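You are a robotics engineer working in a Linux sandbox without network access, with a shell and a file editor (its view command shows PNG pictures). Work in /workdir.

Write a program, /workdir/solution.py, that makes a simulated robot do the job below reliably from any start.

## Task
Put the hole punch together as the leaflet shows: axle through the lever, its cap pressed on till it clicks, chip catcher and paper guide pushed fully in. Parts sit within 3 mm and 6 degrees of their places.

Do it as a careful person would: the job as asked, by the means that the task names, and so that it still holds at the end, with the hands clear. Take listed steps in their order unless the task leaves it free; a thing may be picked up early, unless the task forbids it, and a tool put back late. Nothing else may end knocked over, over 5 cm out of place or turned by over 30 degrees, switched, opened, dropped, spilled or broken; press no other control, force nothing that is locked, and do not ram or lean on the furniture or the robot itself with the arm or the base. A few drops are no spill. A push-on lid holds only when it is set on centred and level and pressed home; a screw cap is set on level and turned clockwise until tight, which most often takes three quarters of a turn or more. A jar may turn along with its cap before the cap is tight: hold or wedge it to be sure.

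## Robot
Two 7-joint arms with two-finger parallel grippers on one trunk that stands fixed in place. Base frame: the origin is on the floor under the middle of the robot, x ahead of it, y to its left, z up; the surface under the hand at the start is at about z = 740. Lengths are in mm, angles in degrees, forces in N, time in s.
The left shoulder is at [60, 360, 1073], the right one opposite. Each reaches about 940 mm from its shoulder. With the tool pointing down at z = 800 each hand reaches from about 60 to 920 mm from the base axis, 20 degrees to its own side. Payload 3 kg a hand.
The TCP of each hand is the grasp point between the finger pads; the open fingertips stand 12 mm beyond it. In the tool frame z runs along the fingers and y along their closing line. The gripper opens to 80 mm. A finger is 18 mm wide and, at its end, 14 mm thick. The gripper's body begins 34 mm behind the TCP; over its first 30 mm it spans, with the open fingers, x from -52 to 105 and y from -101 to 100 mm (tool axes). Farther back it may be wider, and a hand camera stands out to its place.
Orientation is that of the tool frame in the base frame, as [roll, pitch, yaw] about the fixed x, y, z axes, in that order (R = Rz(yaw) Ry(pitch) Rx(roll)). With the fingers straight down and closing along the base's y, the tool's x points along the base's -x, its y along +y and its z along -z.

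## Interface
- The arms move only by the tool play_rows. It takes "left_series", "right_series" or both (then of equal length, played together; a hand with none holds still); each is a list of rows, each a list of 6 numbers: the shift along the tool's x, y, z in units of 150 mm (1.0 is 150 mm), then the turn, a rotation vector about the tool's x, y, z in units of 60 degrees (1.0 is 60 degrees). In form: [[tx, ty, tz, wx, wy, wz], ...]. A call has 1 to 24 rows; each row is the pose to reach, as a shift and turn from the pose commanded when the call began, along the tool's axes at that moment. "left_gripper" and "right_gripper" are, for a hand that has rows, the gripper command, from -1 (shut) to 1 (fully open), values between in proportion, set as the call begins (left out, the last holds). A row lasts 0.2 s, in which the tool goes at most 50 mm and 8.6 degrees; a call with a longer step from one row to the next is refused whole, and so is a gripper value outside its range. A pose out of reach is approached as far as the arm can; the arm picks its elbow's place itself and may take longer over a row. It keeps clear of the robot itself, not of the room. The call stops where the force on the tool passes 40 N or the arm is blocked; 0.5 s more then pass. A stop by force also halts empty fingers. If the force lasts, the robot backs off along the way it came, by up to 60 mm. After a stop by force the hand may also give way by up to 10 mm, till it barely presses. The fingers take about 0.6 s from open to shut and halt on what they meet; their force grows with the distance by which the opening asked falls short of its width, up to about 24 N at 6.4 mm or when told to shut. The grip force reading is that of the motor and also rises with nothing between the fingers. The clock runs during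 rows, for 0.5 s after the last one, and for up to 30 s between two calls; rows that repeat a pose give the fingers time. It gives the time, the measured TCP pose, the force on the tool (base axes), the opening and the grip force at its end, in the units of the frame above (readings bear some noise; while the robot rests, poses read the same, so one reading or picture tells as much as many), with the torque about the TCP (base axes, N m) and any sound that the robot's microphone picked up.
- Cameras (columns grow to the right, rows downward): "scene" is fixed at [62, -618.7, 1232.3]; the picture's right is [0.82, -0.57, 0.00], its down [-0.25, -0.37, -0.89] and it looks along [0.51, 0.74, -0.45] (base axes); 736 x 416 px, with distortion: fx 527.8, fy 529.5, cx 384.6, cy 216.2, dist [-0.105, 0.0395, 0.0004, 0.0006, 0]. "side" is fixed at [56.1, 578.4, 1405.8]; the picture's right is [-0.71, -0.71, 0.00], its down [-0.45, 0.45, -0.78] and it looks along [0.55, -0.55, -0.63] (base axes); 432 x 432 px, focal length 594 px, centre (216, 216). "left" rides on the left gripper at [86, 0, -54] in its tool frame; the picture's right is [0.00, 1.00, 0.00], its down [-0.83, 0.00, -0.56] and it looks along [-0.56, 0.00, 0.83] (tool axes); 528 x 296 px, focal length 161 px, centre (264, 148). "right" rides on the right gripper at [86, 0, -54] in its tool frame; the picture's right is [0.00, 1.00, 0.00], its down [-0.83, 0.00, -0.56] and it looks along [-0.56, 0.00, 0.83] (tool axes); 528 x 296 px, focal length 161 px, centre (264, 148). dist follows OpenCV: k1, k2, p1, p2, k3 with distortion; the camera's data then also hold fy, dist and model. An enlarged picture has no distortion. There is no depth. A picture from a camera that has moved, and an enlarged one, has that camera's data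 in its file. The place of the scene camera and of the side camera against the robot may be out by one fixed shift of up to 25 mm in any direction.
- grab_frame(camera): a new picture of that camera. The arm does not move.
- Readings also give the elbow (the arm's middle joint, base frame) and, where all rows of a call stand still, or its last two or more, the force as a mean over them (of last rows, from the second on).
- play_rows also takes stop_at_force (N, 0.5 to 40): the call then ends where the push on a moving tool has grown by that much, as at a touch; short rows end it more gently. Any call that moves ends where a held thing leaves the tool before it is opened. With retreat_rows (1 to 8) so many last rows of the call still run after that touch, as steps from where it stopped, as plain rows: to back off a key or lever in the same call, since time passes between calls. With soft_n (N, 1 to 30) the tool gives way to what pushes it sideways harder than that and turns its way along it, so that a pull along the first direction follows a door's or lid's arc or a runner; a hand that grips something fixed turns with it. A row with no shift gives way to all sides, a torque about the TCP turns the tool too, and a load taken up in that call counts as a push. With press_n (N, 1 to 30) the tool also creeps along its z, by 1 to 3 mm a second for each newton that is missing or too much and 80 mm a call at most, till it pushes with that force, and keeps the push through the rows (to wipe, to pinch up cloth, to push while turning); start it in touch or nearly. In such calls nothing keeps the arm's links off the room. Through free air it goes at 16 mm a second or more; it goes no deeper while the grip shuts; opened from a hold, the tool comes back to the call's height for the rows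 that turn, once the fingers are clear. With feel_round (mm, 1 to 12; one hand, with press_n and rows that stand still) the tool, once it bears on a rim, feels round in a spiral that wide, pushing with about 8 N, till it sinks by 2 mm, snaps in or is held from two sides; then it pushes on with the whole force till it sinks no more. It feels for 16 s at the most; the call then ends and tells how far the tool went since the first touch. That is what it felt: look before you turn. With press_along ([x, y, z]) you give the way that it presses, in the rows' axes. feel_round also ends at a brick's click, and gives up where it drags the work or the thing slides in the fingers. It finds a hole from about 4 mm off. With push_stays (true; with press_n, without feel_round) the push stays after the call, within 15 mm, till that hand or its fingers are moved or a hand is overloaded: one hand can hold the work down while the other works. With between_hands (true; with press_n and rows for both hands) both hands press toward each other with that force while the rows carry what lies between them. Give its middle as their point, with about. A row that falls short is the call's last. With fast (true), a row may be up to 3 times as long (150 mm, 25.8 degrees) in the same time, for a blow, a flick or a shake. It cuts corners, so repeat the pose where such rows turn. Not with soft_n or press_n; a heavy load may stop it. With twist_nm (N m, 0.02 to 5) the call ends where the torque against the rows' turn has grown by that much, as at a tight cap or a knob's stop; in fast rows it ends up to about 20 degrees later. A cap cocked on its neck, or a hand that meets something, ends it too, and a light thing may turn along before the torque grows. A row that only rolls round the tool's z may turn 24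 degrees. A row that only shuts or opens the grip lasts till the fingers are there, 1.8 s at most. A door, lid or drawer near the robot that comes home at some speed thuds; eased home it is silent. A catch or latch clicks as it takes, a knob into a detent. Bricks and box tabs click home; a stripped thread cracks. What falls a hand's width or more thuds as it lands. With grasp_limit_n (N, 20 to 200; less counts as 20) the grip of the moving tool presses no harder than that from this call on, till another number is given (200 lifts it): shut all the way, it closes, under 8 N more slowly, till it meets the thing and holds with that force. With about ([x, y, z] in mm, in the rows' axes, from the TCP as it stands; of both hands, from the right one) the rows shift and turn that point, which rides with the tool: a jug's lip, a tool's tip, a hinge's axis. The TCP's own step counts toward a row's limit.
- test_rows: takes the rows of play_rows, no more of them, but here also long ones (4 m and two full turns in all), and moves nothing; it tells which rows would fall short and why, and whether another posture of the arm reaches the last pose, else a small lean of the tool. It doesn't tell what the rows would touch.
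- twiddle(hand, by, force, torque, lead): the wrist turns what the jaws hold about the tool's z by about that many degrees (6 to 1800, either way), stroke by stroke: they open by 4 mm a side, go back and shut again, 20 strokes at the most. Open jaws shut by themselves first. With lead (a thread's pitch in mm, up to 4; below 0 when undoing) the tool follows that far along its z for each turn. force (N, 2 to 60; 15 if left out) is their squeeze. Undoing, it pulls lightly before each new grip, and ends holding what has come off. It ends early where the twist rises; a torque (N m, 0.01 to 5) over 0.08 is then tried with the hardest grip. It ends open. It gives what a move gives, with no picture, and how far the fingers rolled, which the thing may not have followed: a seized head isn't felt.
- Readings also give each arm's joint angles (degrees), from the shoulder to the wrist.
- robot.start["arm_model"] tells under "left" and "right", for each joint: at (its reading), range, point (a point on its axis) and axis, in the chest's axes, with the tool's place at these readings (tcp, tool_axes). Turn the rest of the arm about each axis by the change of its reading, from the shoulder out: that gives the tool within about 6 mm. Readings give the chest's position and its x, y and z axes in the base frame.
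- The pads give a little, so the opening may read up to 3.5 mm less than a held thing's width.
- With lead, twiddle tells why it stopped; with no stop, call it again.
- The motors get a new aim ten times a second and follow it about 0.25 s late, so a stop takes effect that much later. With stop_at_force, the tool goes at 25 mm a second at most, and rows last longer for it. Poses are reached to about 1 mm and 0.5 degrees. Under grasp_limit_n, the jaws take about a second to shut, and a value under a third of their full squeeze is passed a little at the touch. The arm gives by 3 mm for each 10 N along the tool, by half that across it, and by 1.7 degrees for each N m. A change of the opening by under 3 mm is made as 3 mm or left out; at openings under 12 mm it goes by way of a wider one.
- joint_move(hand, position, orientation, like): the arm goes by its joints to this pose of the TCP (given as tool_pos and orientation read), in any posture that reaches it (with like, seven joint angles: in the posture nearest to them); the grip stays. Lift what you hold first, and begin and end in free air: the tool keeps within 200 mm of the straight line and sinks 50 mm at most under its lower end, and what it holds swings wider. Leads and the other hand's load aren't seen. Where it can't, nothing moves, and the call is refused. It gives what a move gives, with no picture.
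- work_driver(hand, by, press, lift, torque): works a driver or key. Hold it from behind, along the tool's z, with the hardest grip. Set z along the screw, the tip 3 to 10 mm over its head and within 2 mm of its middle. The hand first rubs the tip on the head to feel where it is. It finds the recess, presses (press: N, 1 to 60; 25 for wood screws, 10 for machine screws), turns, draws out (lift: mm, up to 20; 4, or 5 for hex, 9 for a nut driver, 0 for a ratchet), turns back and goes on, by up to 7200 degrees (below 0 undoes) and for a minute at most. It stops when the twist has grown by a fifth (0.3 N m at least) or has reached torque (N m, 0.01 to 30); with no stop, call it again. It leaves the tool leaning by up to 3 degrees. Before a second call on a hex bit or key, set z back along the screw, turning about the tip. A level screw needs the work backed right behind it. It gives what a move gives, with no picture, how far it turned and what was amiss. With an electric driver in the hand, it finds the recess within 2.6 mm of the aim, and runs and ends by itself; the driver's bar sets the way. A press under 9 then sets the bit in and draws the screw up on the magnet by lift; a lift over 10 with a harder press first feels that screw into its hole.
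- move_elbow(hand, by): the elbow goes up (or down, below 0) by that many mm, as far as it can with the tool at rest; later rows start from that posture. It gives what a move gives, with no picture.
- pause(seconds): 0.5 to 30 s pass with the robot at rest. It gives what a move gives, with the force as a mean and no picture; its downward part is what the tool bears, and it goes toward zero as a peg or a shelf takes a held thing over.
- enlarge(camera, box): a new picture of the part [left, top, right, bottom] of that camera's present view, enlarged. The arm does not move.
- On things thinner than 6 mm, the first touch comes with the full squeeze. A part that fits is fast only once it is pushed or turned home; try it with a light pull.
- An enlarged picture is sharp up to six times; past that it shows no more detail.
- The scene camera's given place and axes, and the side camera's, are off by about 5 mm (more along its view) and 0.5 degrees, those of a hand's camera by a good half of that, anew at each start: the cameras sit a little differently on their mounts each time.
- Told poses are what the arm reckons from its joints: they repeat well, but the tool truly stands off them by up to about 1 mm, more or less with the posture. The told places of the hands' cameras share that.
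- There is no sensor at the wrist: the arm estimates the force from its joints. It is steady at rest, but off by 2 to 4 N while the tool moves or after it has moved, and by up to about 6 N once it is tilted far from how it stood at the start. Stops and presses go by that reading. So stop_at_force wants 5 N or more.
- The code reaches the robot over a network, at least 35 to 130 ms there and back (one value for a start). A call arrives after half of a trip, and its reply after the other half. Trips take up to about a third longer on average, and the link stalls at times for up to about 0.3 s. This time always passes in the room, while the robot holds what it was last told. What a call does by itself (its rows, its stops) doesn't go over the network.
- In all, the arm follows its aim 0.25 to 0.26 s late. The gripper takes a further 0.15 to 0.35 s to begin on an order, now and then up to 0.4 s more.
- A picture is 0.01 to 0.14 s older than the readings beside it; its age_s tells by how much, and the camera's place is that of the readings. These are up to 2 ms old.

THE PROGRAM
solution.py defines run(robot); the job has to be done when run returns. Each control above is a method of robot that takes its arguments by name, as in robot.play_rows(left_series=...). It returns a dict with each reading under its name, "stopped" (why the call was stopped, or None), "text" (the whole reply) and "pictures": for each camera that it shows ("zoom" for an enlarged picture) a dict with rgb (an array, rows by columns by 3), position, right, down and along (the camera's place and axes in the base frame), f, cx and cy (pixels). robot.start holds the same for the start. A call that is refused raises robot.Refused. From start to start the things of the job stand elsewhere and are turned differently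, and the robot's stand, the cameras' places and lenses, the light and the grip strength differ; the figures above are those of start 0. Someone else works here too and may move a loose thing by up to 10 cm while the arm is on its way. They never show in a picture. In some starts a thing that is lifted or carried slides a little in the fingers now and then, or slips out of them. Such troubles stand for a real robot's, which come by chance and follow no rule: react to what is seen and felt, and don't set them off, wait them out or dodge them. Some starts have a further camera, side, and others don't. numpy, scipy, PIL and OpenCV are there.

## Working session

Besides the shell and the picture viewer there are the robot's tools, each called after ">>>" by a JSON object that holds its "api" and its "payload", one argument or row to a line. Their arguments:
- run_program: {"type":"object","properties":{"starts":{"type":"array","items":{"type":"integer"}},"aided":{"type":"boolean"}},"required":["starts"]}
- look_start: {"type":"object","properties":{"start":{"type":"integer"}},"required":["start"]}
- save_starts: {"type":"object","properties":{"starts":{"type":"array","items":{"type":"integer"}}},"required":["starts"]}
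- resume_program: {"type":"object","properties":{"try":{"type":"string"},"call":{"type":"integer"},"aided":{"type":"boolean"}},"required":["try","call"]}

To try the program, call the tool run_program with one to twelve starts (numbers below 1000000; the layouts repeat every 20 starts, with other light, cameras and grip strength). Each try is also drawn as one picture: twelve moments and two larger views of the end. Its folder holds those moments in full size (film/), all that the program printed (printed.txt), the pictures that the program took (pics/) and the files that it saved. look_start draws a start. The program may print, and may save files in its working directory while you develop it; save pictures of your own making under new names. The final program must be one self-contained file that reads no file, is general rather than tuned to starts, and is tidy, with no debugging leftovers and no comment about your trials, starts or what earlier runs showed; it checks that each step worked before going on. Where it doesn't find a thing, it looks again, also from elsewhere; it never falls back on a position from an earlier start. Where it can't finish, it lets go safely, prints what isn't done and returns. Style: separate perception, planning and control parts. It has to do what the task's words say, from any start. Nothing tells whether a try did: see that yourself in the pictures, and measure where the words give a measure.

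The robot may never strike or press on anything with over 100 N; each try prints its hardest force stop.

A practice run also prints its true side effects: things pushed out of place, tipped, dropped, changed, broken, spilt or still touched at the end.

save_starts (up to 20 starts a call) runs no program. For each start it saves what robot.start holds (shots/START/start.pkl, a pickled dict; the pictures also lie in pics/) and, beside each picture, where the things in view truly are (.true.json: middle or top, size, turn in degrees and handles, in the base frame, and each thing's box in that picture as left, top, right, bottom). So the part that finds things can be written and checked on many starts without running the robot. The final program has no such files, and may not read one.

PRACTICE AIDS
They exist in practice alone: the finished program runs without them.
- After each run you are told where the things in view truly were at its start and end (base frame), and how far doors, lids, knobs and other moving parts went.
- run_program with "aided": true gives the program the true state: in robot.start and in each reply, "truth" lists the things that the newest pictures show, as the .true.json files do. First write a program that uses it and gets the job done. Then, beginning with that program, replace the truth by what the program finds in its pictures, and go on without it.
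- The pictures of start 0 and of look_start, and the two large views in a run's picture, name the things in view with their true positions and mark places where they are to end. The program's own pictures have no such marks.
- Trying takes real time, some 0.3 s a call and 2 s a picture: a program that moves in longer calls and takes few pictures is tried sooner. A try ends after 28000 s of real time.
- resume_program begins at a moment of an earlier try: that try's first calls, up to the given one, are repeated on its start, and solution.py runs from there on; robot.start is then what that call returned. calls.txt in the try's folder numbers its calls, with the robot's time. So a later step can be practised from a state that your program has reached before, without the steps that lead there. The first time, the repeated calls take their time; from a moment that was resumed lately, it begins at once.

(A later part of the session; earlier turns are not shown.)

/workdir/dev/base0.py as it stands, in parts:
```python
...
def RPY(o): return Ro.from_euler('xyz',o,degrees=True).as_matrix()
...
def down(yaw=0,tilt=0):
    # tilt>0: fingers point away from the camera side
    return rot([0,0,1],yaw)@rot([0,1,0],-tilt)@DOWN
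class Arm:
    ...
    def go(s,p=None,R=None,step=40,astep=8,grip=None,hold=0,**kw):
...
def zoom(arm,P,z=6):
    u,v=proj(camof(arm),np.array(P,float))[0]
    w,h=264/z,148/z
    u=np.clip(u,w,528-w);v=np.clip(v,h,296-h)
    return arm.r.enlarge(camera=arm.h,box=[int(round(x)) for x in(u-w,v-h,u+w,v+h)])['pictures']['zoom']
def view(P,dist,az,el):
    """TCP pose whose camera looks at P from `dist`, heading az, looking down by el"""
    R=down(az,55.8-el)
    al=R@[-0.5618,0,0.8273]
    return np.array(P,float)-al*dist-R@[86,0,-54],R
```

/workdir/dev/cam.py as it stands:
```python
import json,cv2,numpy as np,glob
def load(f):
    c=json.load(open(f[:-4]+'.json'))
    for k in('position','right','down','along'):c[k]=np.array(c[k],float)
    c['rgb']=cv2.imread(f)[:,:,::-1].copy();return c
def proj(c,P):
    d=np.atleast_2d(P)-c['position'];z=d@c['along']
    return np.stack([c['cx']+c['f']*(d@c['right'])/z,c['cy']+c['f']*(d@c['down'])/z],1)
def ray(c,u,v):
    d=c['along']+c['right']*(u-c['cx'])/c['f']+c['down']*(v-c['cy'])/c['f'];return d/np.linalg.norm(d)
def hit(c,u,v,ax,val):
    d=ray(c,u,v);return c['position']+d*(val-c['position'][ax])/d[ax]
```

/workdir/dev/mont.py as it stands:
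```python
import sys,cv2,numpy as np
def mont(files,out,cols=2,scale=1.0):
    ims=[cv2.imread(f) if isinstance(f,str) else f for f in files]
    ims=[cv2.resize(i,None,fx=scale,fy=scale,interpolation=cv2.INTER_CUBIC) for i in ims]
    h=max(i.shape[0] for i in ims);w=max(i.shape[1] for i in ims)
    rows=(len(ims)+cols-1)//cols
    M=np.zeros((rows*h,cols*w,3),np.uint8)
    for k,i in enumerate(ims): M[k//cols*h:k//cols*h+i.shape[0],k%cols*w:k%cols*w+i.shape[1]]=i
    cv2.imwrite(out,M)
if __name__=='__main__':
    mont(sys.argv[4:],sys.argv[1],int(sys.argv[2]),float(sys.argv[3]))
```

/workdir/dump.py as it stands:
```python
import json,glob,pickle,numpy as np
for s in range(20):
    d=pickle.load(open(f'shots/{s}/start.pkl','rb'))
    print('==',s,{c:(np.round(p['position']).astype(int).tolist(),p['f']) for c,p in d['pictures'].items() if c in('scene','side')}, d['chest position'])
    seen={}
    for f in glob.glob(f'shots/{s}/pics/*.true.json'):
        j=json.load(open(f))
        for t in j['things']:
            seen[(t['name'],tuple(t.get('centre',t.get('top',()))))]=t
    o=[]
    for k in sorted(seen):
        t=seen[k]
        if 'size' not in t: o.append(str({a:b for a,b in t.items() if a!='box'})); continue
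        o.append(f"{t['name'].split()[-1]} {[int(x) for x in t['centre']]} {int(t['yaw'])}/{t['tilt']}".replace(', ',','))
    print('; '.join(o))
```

View /tmp/m.png

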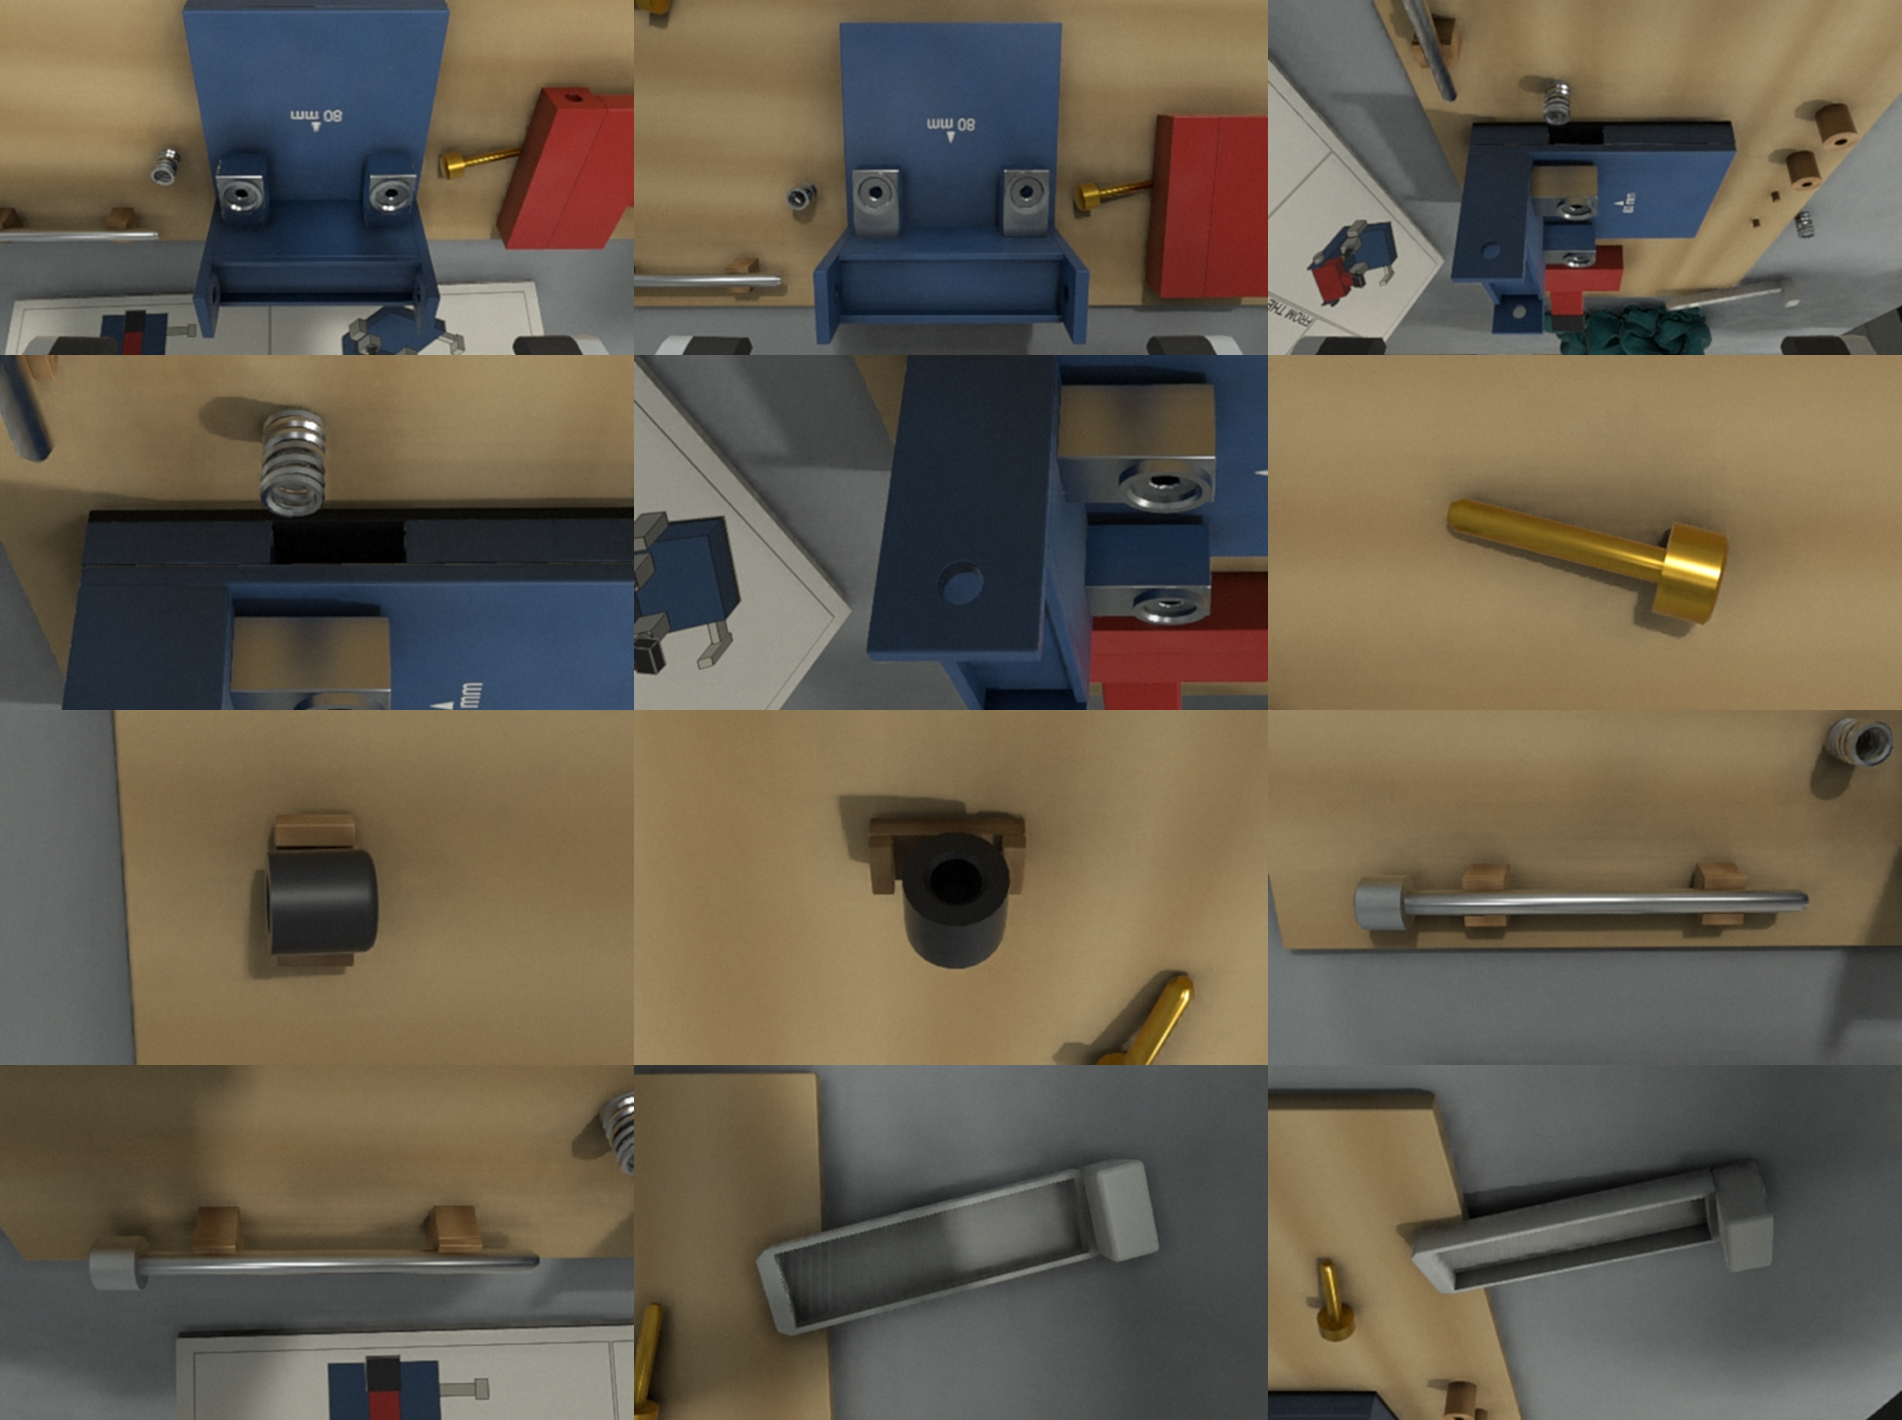

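View /tmp/m2.png

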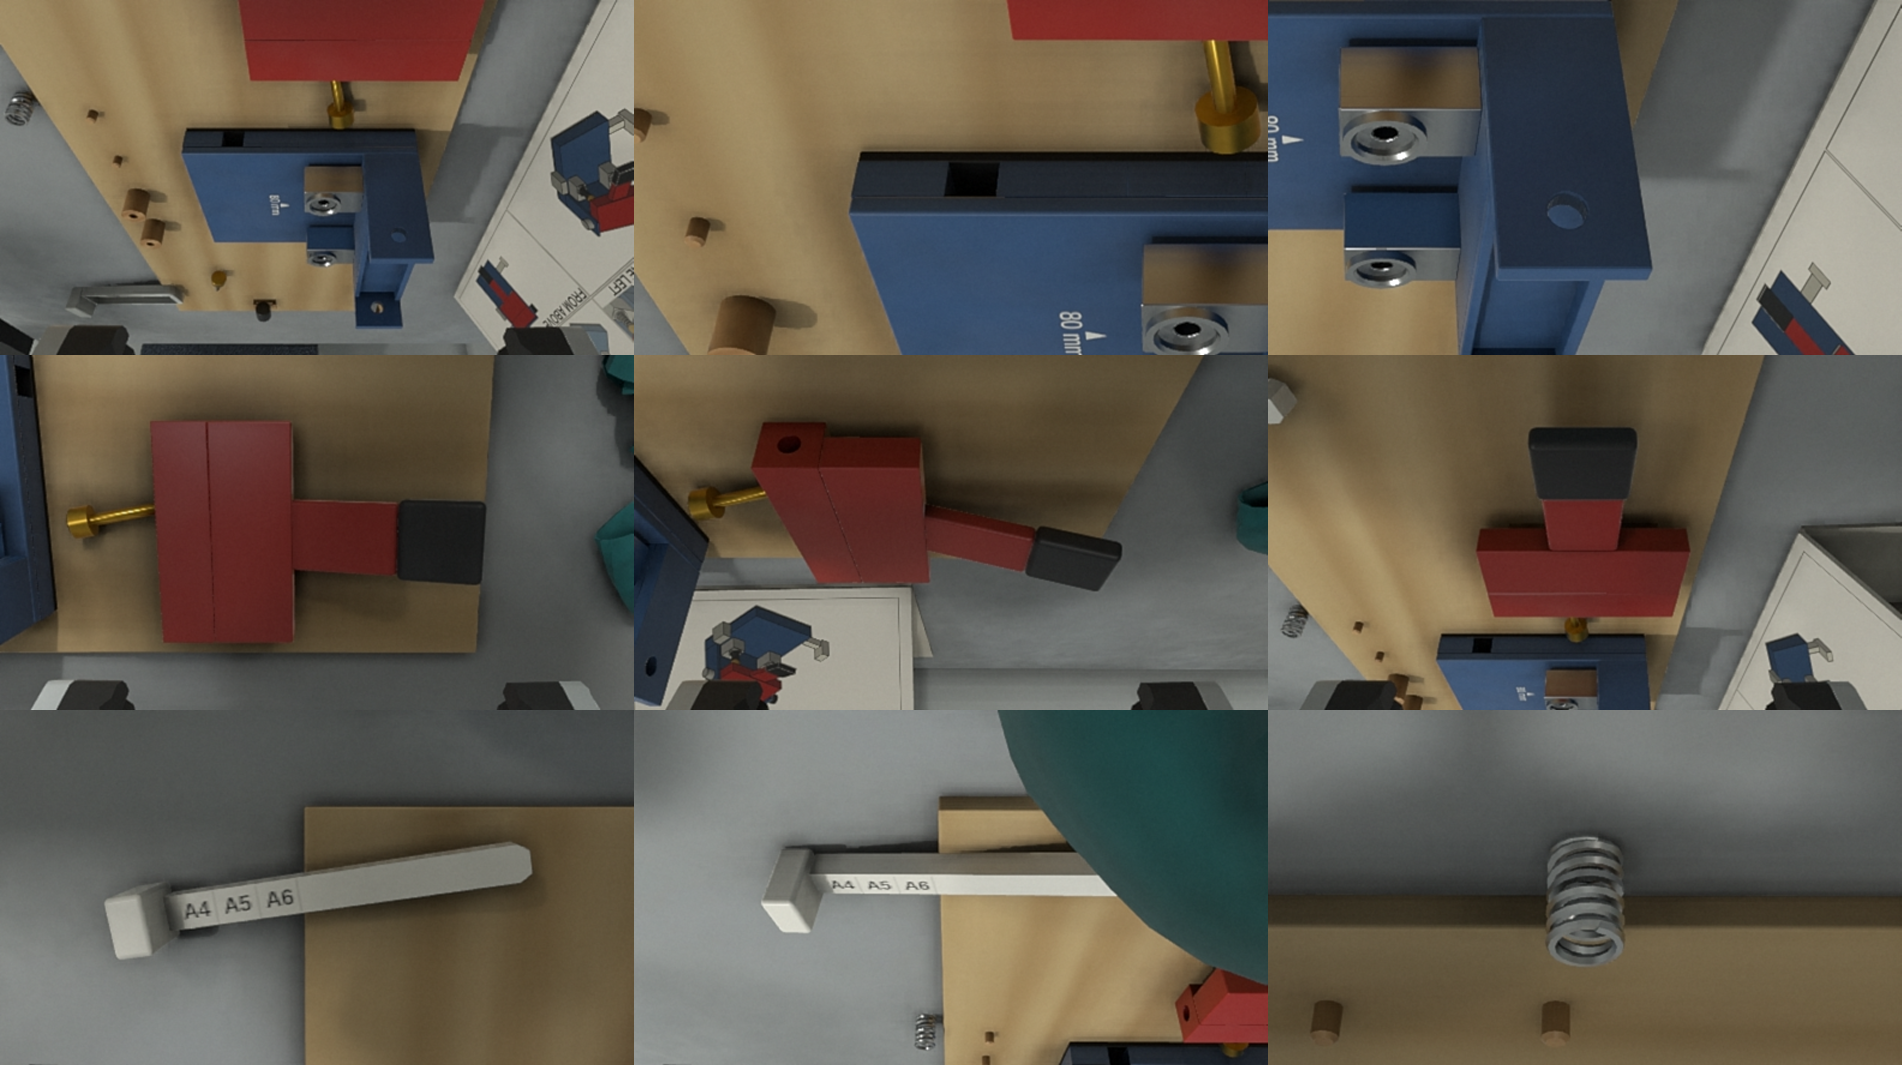

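```bash
cd /workdir/dev; cat base0.py > ../solution.py; cat >> ../solution.py <<'E'
def run(robot):
    L=Arm(robot,'left');Rr=Arm(robot,'right')
    def shot(z,P=None):
        r=L.go(hold=2)
        P=Rr.p+Rr.R@[20,0,-50] if P is None else P
        c=zoom(L,P,z)
        print('POSE',r['right_tool_pos'],r['right_orientation'],r['right_gripper_width'],r['right_joint angles'])
    Rr.go([550,-200,980],down(),grip=40,hold=3)
    p,R=view([530,-200,1020],520,-90,3)
    L.go([550,330,1050],down(-90));L.go(p,R,hold=3)
    shot(2);shot(4);shot(6,Rr.p+Rr.R@[0,0,-20])
    Rr.go(R=down(90),hold=3)
    shot(2);shot(4);shot(6,Rr.p+Rr.R@[0,0,-20])
    Rr.go(R=down(90,75),hold=3)
    shot(3)
    Rr.go(R=down(90),hold=3,grip=14)
    robot.grab_frame(camera='right')
    zoom(Rr,Rr.p,4)
    Rr.go(hold=3,grip=0)
    zoom(Rr,Rr.p,4)
    robot.grab_frame(camera='scene')
E
```

```text
(no output)
```

>>> {"api": "run_program", "payload": {
  "starts": [0]
}}

```text
start 0: the program ran to its end; ended at 29 s after 25 calls; force stops 0; side effects: none; picture: runs/007_start0/film.png
truly, at the start (base frame, mm): return spring middle [458.0, 116.0, 750.0], turned 160.0 degrees; punch pin middle [652.0, 136.0, 754.0], turned 15.0 degrees; return spring middle [654.0, -55.0, 758.0], turned 86.0 degrees; punch pin middle [536.0, -151.0, 754.0], turned 166.0 degrees; punch lever middle [660.0, 237.0, 771.0], turned -180.0 degrees; lever axle middle [704.0, -141.0, 766.0], turned -180.0 degrees; chip catcher middle [424.0, -195.0, 758.0], turned -166.0 degrees; paper guide middle [475.0, 296.0, 763.0], turned 10.0 degrees; axle cap middle [579.0, -219.0, 761.0], turned 146.0 degrees; punch frame middle [630.0, 35.0, 795.0], turned -90.0 degrees; punch kit board middle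 [600.0, 35.0, 754.0], turned -90.0 degrees; hole punch leaflet middle [889.0, 4.0, 873.0], turned -87.0 degrees; teal t-shirt middle [562.0, 477.0, 784.0], its own corners (two of the hem, then the upper outer ends) [[570.0, 383.0, 743.0], [544.0, 487.0, 742.0], [691.0, 397.0, 752.0], [503.0, 408.0, 741.0]], the middle of its top edge [594.0, 587.0, 744.0], 12% lying open
truly, at the end (base frame, mm): return spring middle [458.0, 116.0, 750.0], turned 160.0 degrees; punch pin middle [652.0, 136.0, 754.0], turned 15.0 degrees; return spring middle [654.0, -55.0, 758.0], turned 86.0 degrees; punch pin middle [536.0, -151.0, 754.0], turned 166.0 degrees; punch lever middle [660.0, 237.0, 771.0], turned -180.0 degrees; lever axle middle [704.0, -141.0, 766.0], turned -180.0 degrees; chip catcher middle [424.0, -195.0, 758.0], turned -166.0 degrees; paper guide middle [475.0, 296.0, 763.0], turned 10.0 degrees; axle cap middle [579.0, -219.0, 761.0], turned 146.0 degrees; punch frame middle [630.0, 35.0, 795.0], turned -90.0 degrees; punch kit board middle [600.0, 35.0, 754.0], turned -90.0 degrees; teal t-shirt middle [562.0, 477.0, 784.0], its own corners (two of the hem, then the upper outer ends) [[570.0, 383.0, 743.0], [544.0, 487.0, 742.0], [691.0, 397.0, 752.0], [503.0, 408.0, 741.0]], the middle of its top edge [594.0, 587.0, 744.0], 12% lying open; hole punch leaflet middle [889.0, 4.0, 873.0], turned -87.0 degrees
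POSE [549.7, -200.2, 980.0] [-179.9, 0.0, -179.8] 39.9 [9.1, 1.3, 9.0, 131.5, -0.3, 47.3, 18.1]
POSE [549.7, -200.2, 980.0] [-179.9, 0.0, -179.8] 39.9 [9.1, 1.3, 9.0, 131.5, -0.3, 47.3, 18.1]
POSE [549.7, -200.2, 980.0] [-179.9, 0.0, -179.8] 39.9 [9.1, 1.3, 9.0, 131.5, -0.3, 47.3, 18.1]
POSE [550.2, -200.2, 979.7] [179.9, 0.1, -90.0] 39.9 [8.1, 1.4, 10.0, 131.4, -0.2, 47.3, -71.8]
POSE [550.2, -200.2, 979.7] [179.9, 0.1, -90.0] 39.9 [8.1, 1.4, 10.0, 131.4, -0.2, 47.3, -71.8]
POSE [550.2, -200.2, 979.7] [179.9, 0.1, -90.0] 39.9 [8.1, 1.4, 10.0, 131.4, -0.2, 47.3, -71.8]
POSE [549.9, -200.1, 980.1] [179.7, 74.7, -90.4] 39.9 [-5.0, 11.8, 2.3, 132.3, 78.5, 78.8, -143.2]
```

```bash
cd /workdir; python3 - <<'E'
import sys;sys.path.insert(0,'dev')
from cam import *
from mont import mont
from base0 import RPY
fs=sorted(glob.glob('runs/007_start0/pics/*zoom.png'))
poses=[([549.7,-200.2,980.0],[-179.9,0,-179.8])]*3+[([550.2,-200.2,979.7],[179.9,.1,-90])]*3+[([549.9,-200.1,980.1],[179.7,74.7,-90.4])]
out=[]
for k,f in enumerate(fs):
    c=load(f);im=cv2.resize(c['rgb'][:,:,::-1],None,fx=1.5,fy=1.5,interpolation=cv2.INTER_CUBIC)
    if k<6:
        p,R=np.array(poses[k][0]),RPY(poses[k][1])
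        ax=0 if k<3 else 1
        st=[50,20,10][k%3]
        for a in range(-200,201,st):
            for z in range(-300,41,st):
                q=np.zeros(3);q[ax]=a;q[2]=z
                if z%st: q[2]=z-z%st
                u=proj(c,p+R@q)[0]*1.5
                cv2.circle(im,tuple(int(x) for x in u),3 if a==0 and q[2]==0 else 1,(0,255,255) if a and q[2] else (0,0,255),-1)
    out.append(im[::-1,::-1].copy())
mont(out[:9],'/tmp/m.png',2)
E
```

```text
(no output)
```

View /tmp/m.png

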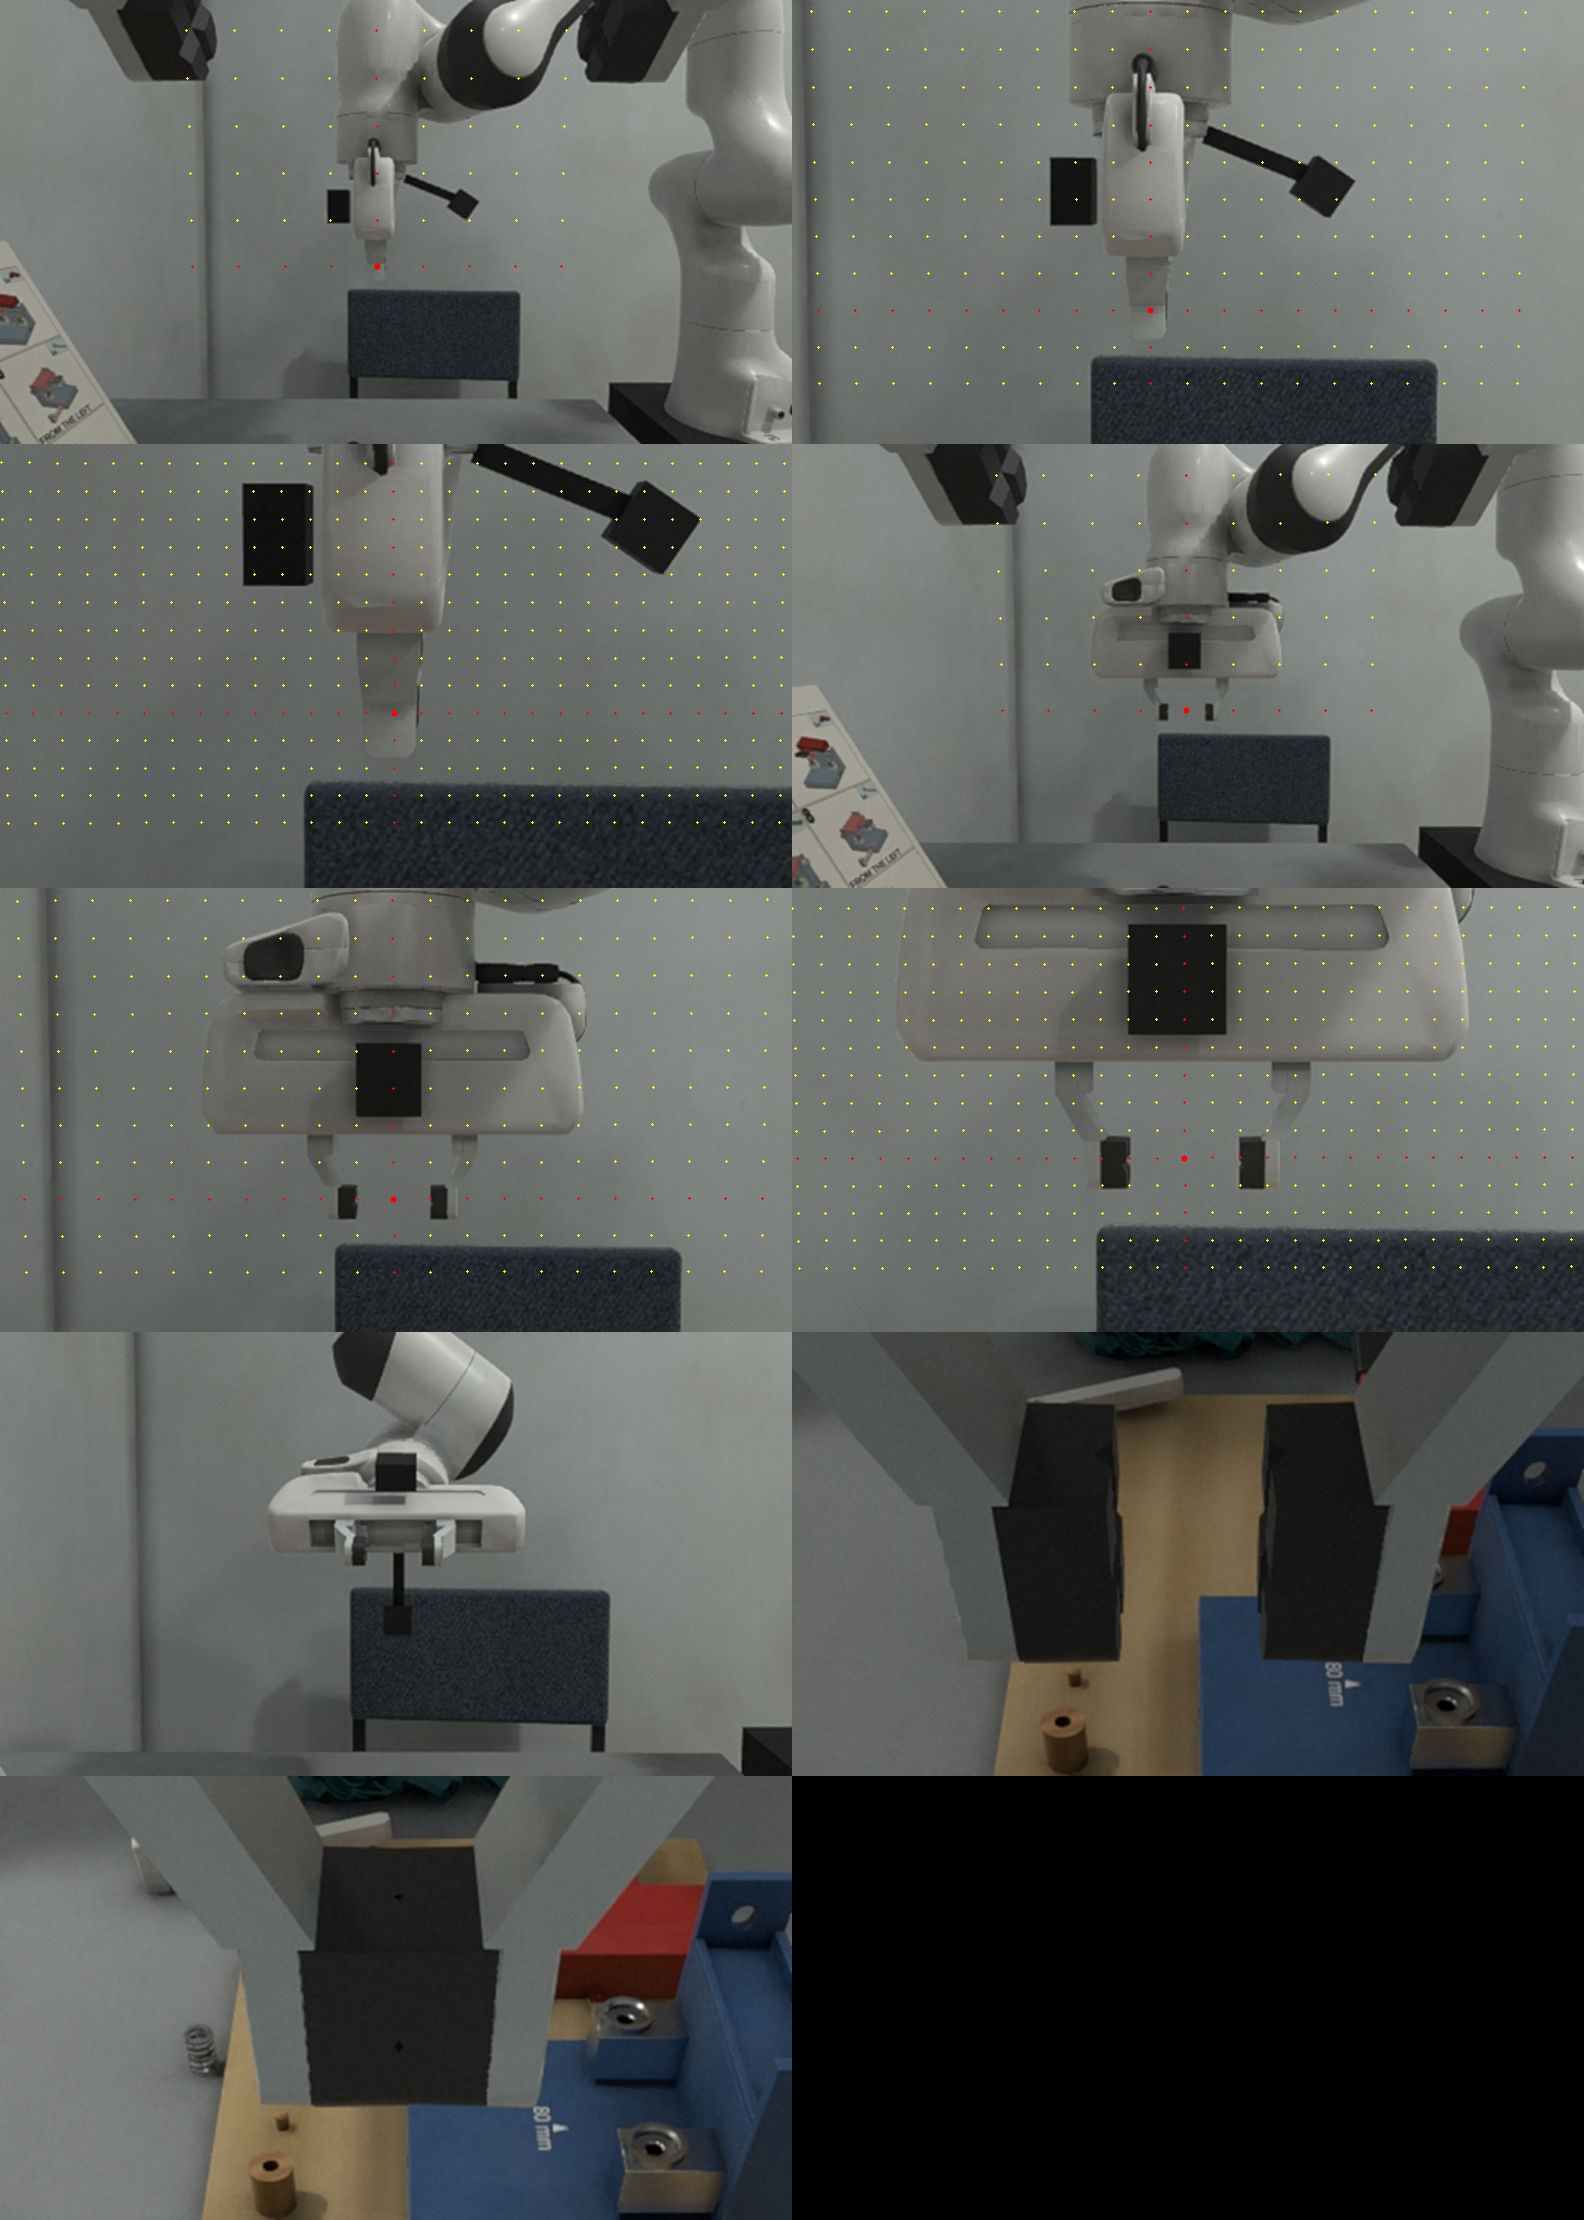

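```bash
cd /workdir
python3 - <<'E'
import sys;sys.path.insert(0,'dev')
from cam import *
def H(n,off,ax,val,**pts):
    c=load(f'runs/006_start0/pics/{n:03d}_zoom.png')
    for k,(u,v) in pts.items(): print(n,k,np.round(hit(c,(u-off[0])/1.2,(v-off[1])/1.2,ax,val)-[630,35,748],1))
H(17,(0,355),1,-26,s1=(272,523),s2=(405,523),s3=(272,563),s4=(405,563),bb=(90,511),rb=(89,519),bt=(78,587),ch=(229,587))
H(18,(634,355),1,-26,h=(961,583),hl=(938,583),hr=(984,583),c1=(868,651),c2=(1040,651))
H(18,(634,355),1,-17,d1=(1061,385),d2=(1214,385),d3=(1058,457),d4=(1216,457))
H(60,(634,0),1,96,s1=(947,163),s2=(999,163),s3=(945,196),s4=(998,196),fb=(861,152),ft=(851,211))
H(61,(1268,0),1,96,h=(1566,211),c1=(1496,267),c2=(1650,267))
H(11,(634,0),2,766,a=(841,24),b=(1061,24))
H(11,(634,0),2,790,a=(853,170),b=(899,170),c=(853,234),h=(876,191),h2=(1026,191),d=(1049,170))
H(11,(634,0),2,842,a=(814,271),b=(825,271),c=(817,341),d=(1088,271))
H(11,(634,0),2,818,a=(840,254),b=(840,259),c=(840,317),d=(840,324))
H(66,(0,355),2,770,a=(152,421),b=(292,422),c=(163,641),d=(294,641),e=(207,421),n1=(293,499),n2=(294,573))
H(66,(0,355),2,792,g1=(485,502),g2=(480,583))
H(66,(0,355),2,783,g1=(401,501),g2=(399,579))
H(71,(634,355),0,606,a=(763,422),b=(826,422),c=(753,466),d=(821,469),e=(826,437),f=(920,437),g=(922,466),h=(789,444),hl=(777,444),hr=(801,444))
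H(71,(634,355),0,642,a=(930,505),b=(927,524),c=(1036,527),d=(1033,541),e=(1120,541),f=(1121,555))
H(23,(1268,355),2,754,tip=(1447,513),h1=(1671,523),h2=(1651,610),h3=(1728,535),h4=(1706,622),s1=(1560,522),s2=(1553,555))
H(38,(1268,710),2,766,a=(1354,903),b=(1408,903),c=(1809,901),h1=(1380,878),h2=(1380,929),s1=(1600,891),s2=(1600,914))
H(48,(634,1065),2,757,a=(757,1258),b=(777,1333),c=(772,1245),d=(792,1334),e=(1076,1168),f=(1097,1260))
H(48,(634,1065),2,766,a=(1096,1168),b=(1140,1160),c=(1158,1248),d=(1112,1260))
H(80,(0,710),2,760,a=(531,852),b=(532,874),c=(520,842),d=(523,883),e=(169,896),f=(172,932))
H(80,(0,710),2,768,a=(106,900),b=(141,896),c=(150,955),d=(115,958))
H(16,(1268,0),2,768,b1=(1843,139),b2=(1806,183))
H(59,(0,0),2,768,b1=(132,214),b2=(151,240))
H(59,(0,0),2,748,p1=(96,113),p2=(120,159))
E
```

```text
17 s1 [ 29.4 -61.    8.2]
17 s2 [ -2.4 -61.    8.3]
17 s3 [ 29.  -61.   19.8]
17 s4 [ -2.2 -61.   19.9]
17 bb [ 73.4 -61.    4.5]
17 rb [ 73.3 -61.    6.9]
17 bt [ 73.6 -61.   26.3]
17 ch [ 38.7 -61.   26.4]
18 h [ 55.5 -61.   83.1]
18 hl [ 60.3 -61.   83.1]
18 hr [ 50.7 -61.   83.2]
18 c1 [ 73.  -61.   97.8]
18 c2 [ 38.1 -61.   97.9]
18 d1 [ 38.2 -52.   29. ]
18 d2 [  1.5 -52.   29.2]
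18 d3 [ 37.9 -52.   48.6]
18 d4 [  1.3 -52.   48.7]
60 s1 [-50.5  61.    6.2]
60 s2 [-36.4  61.    6.2]
60 s3 [-49.8  61.   17.7]
60 s4 [-35.7  61.   17.7]
60 fb [-74.4  61.    2.2]
60 ft [-74.   61.   22.6]
61 h [55.8 61.  80.9]
61 c1 [38.6 61.  95. ]
61 c2 [73.2 61.  95.1]
11 a [-74.4 -62.   18. ]
11 b [-74.6  61.6  18. ]
11 a [  4.8 -53.2  42. ]
11 b [  4.7 -28.3  42. ]
11 c [ 40.7 -54.4  42. ]
11 h [ 16.4 -41.   42. ]
11 h2 [16.2 40.8 42. ]
11 d [ 4.6 53.  42. ]
11 a [ 42.3 -61.5  94. ]
11 b [ 42.3 -56.6  94. ]
11 c [ 76.3 -61.8  94. ]
11 d [42.1 61.4 94. ]
11 a [ 42.6 -55.3  70. ]
11 b [ 45.2 -55.4  70. ]
11 c [ 76.2 -56.6  70. ]
11 d [ 80.1 -56.8  70. ]
66 a [-23.  126.2  22. ]
66 b [-22.4 190.8  22. ]
66 c [ 84.4 125.2  22. ]
66 d [ 84.5 190.7  22. ]
66 e [-23.  151.6  22. ]
66 n1 [ 13.2 190.9  22. ]
66 n2 [ 49.4 191.   22. ]
66 g1 [ 12.4 274.4  44. ]
66 g2 [ 48.3 274.3  44. ]
66 g1 [ 12.8 239.9  35. ]
66 g2 [ 48.9 240.   35. ]
71 a [-24.  126.6   2.1]
71 b [-24.  152.1   2.1]
71 c [-24.  127.2  24.5]
71 d [-24.  153.4  25.8]
71 e [-24.  153.2  10. ]
71 f [-24.  190.4   9.9]
71 g [-24.  191.7  24.3]
71 h [-24.  139.1  13.6]
71 hl [-24.  134.4  13.6]
71 hr [-24.  143.8  13.6]
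71 a [ 12.  193.3  18.4]
71 b [ 12.  192.2  28.4]
71 c [ 12.  240.2  29.9]
71 d [ 12.  238.3  36.9]
71 e [ 12.  276.   36.8]
71 f [ 12.  275.2  43.6]
23 tip [ -99.4 -210.3    6. ]
23 h1 [ -97.6 -171.3    6. ]
23 h2 [ -81.  -174.4    6. ]
23 h3 [ -95.4 -161.3    6. ]
23 h4 [ -78.7 -164.5    6. ]
23 s1 [ -97.7 -190.7    6. ]
23 s2 [ -91.6 -191.9    6. ]
38 a [  75.9 -254.4   18. ]
38 b [  76.  -236.1   18. ]
38 c [ 75.6 -99.7  18. ]
38 h1 [  67.  -244.5   18. ]
38 h2 [  85.6 -246.8   18. ]
38 s1 [  71.8 -170.8   18. ]
38 s2 [  80.2 -170.7   18. ]
48 a [-138.7 -224.2    9. ]
48 b [-144.2 -196.8    9. ]
48 c [-144.2 -228.9    9. ]
48 d [-149.6 -196.4    9. ]
48 e [-249.4 -255.5    9. ]
48 f [-257.9 -223.4    9. ]
48 a [-254.  -255.9   18. ]
48 b [-268.1 -258.4   18. ]
48 c [-275.7 -229.4   18. ]
48 d [-260.6 -225.3   18. ]
80 a [-81.7 273.3  12. ]
80 b [-80.9 265.6  12. ]
80 c [-85.7 276.8  12. ]
80 d [-83.8 262.4  12. ]
80 e [-207.9  258.    12. ]
80 f [-207.4  245.    12. ]
80 a [-227.1  258.2   20. ]
80 b [-215.2  259.5   20. ]
80 c [-213.2  238.9   20. ]
80 d [-225.3  237.9   20. ]
16 b1 [-135.3  -65.4   20. ]
16 b2 [-134.3  -15.8   20. ]
59 b1 [-130.8  -18.4   20. ]
59 b2 [-128.3  -61.1   20. ]
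59 p1 [-129.3   72.9    0. ]
59 p2 [-130.2   24.8    0. ]
```

```bash
cd /workdir; python3 - <<'E'
import sys;sys.path.insert(0,'dev')
import pickle,cv2,numpy as np
from mont import mont
ims=[]
for s in range(20):
    d=pickle.load(open(f'shots/{s}/start.pkl','rb'))
    im=d['pictures']['left']['rgb'][::-1,::-1,::-1][110:].copy()
    cv2.putText(im,str(s),(5,20),0,0.7,(0,255,255),2);ims.append(im)
    from base0 import RPY
    o=[]
    for h in('left','right'):
        R=RPY(d[h+'_orientation']);c=d['pictures'][h]
        o.append((np.round(R.T@(c['position']-d[h+'_tool_pos']),1).tolist(),np.round(R.T@c['along'],3).tolist(),c['f']))
    if s<8:print(s,o)
mont(ims,'/tmp/m.png',3,1.0)
E
```

```text
0 [([86.1, 0.7, -53.8], [-0.562, 0.0, 0.827], 161.0), ([87.4, 0.2, -54.3], [-0.562, -0.0, 0.827], 161.0)]
1 [([86.7, -0.6, -53.6], [-0.563, -0.001, 0.827], 161.0), ([85.3, -0.9, -54.5], [-0.561, -0.001, 0.828], 161.0)]
2 [([85.5, -0.1, -53.8], [-0.563, -0.001, 0.826], 161.0), ([84.9, 0.4, -54.2], [-0.563, -0.001, 0.827], 161.0)]
3 [([86.0, 0.6, -53.8], [-0.562, 0.0, 0.827], 161.0), ([86.3, 0.9, -54.3], [-0.562, -0.0, 0.827], 161.0)]
4 [([86.4, 0.6, -53.9], [-0.563, 0.001, 0.827], 161.0), ([87.2, 0.4, -54.1], [-0.563, 0.001, 0.827], 161.0)]
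5 [([86.4, 0.6, -53.8], [-0.562, -0.001, 0.827], 161.0), ([87.3, -0.2, -54.4], [-0.563, -0.001, 0.827], 161.0)]
6 [([86.1, 0.9, -53.9], [-0.561, -0.001, 0.828], 161.0), ([86.2, 1.1, -54.4], [-0.561, 0.001, 0.828], 161.0)]
7 [([86.4, 0.4, -53.9], [-0.562, 0.0, 0.827], 161.0), ([87.0, -0.0, -54.3], [-0.563, -0.0, 0.827], 161.0)]
```

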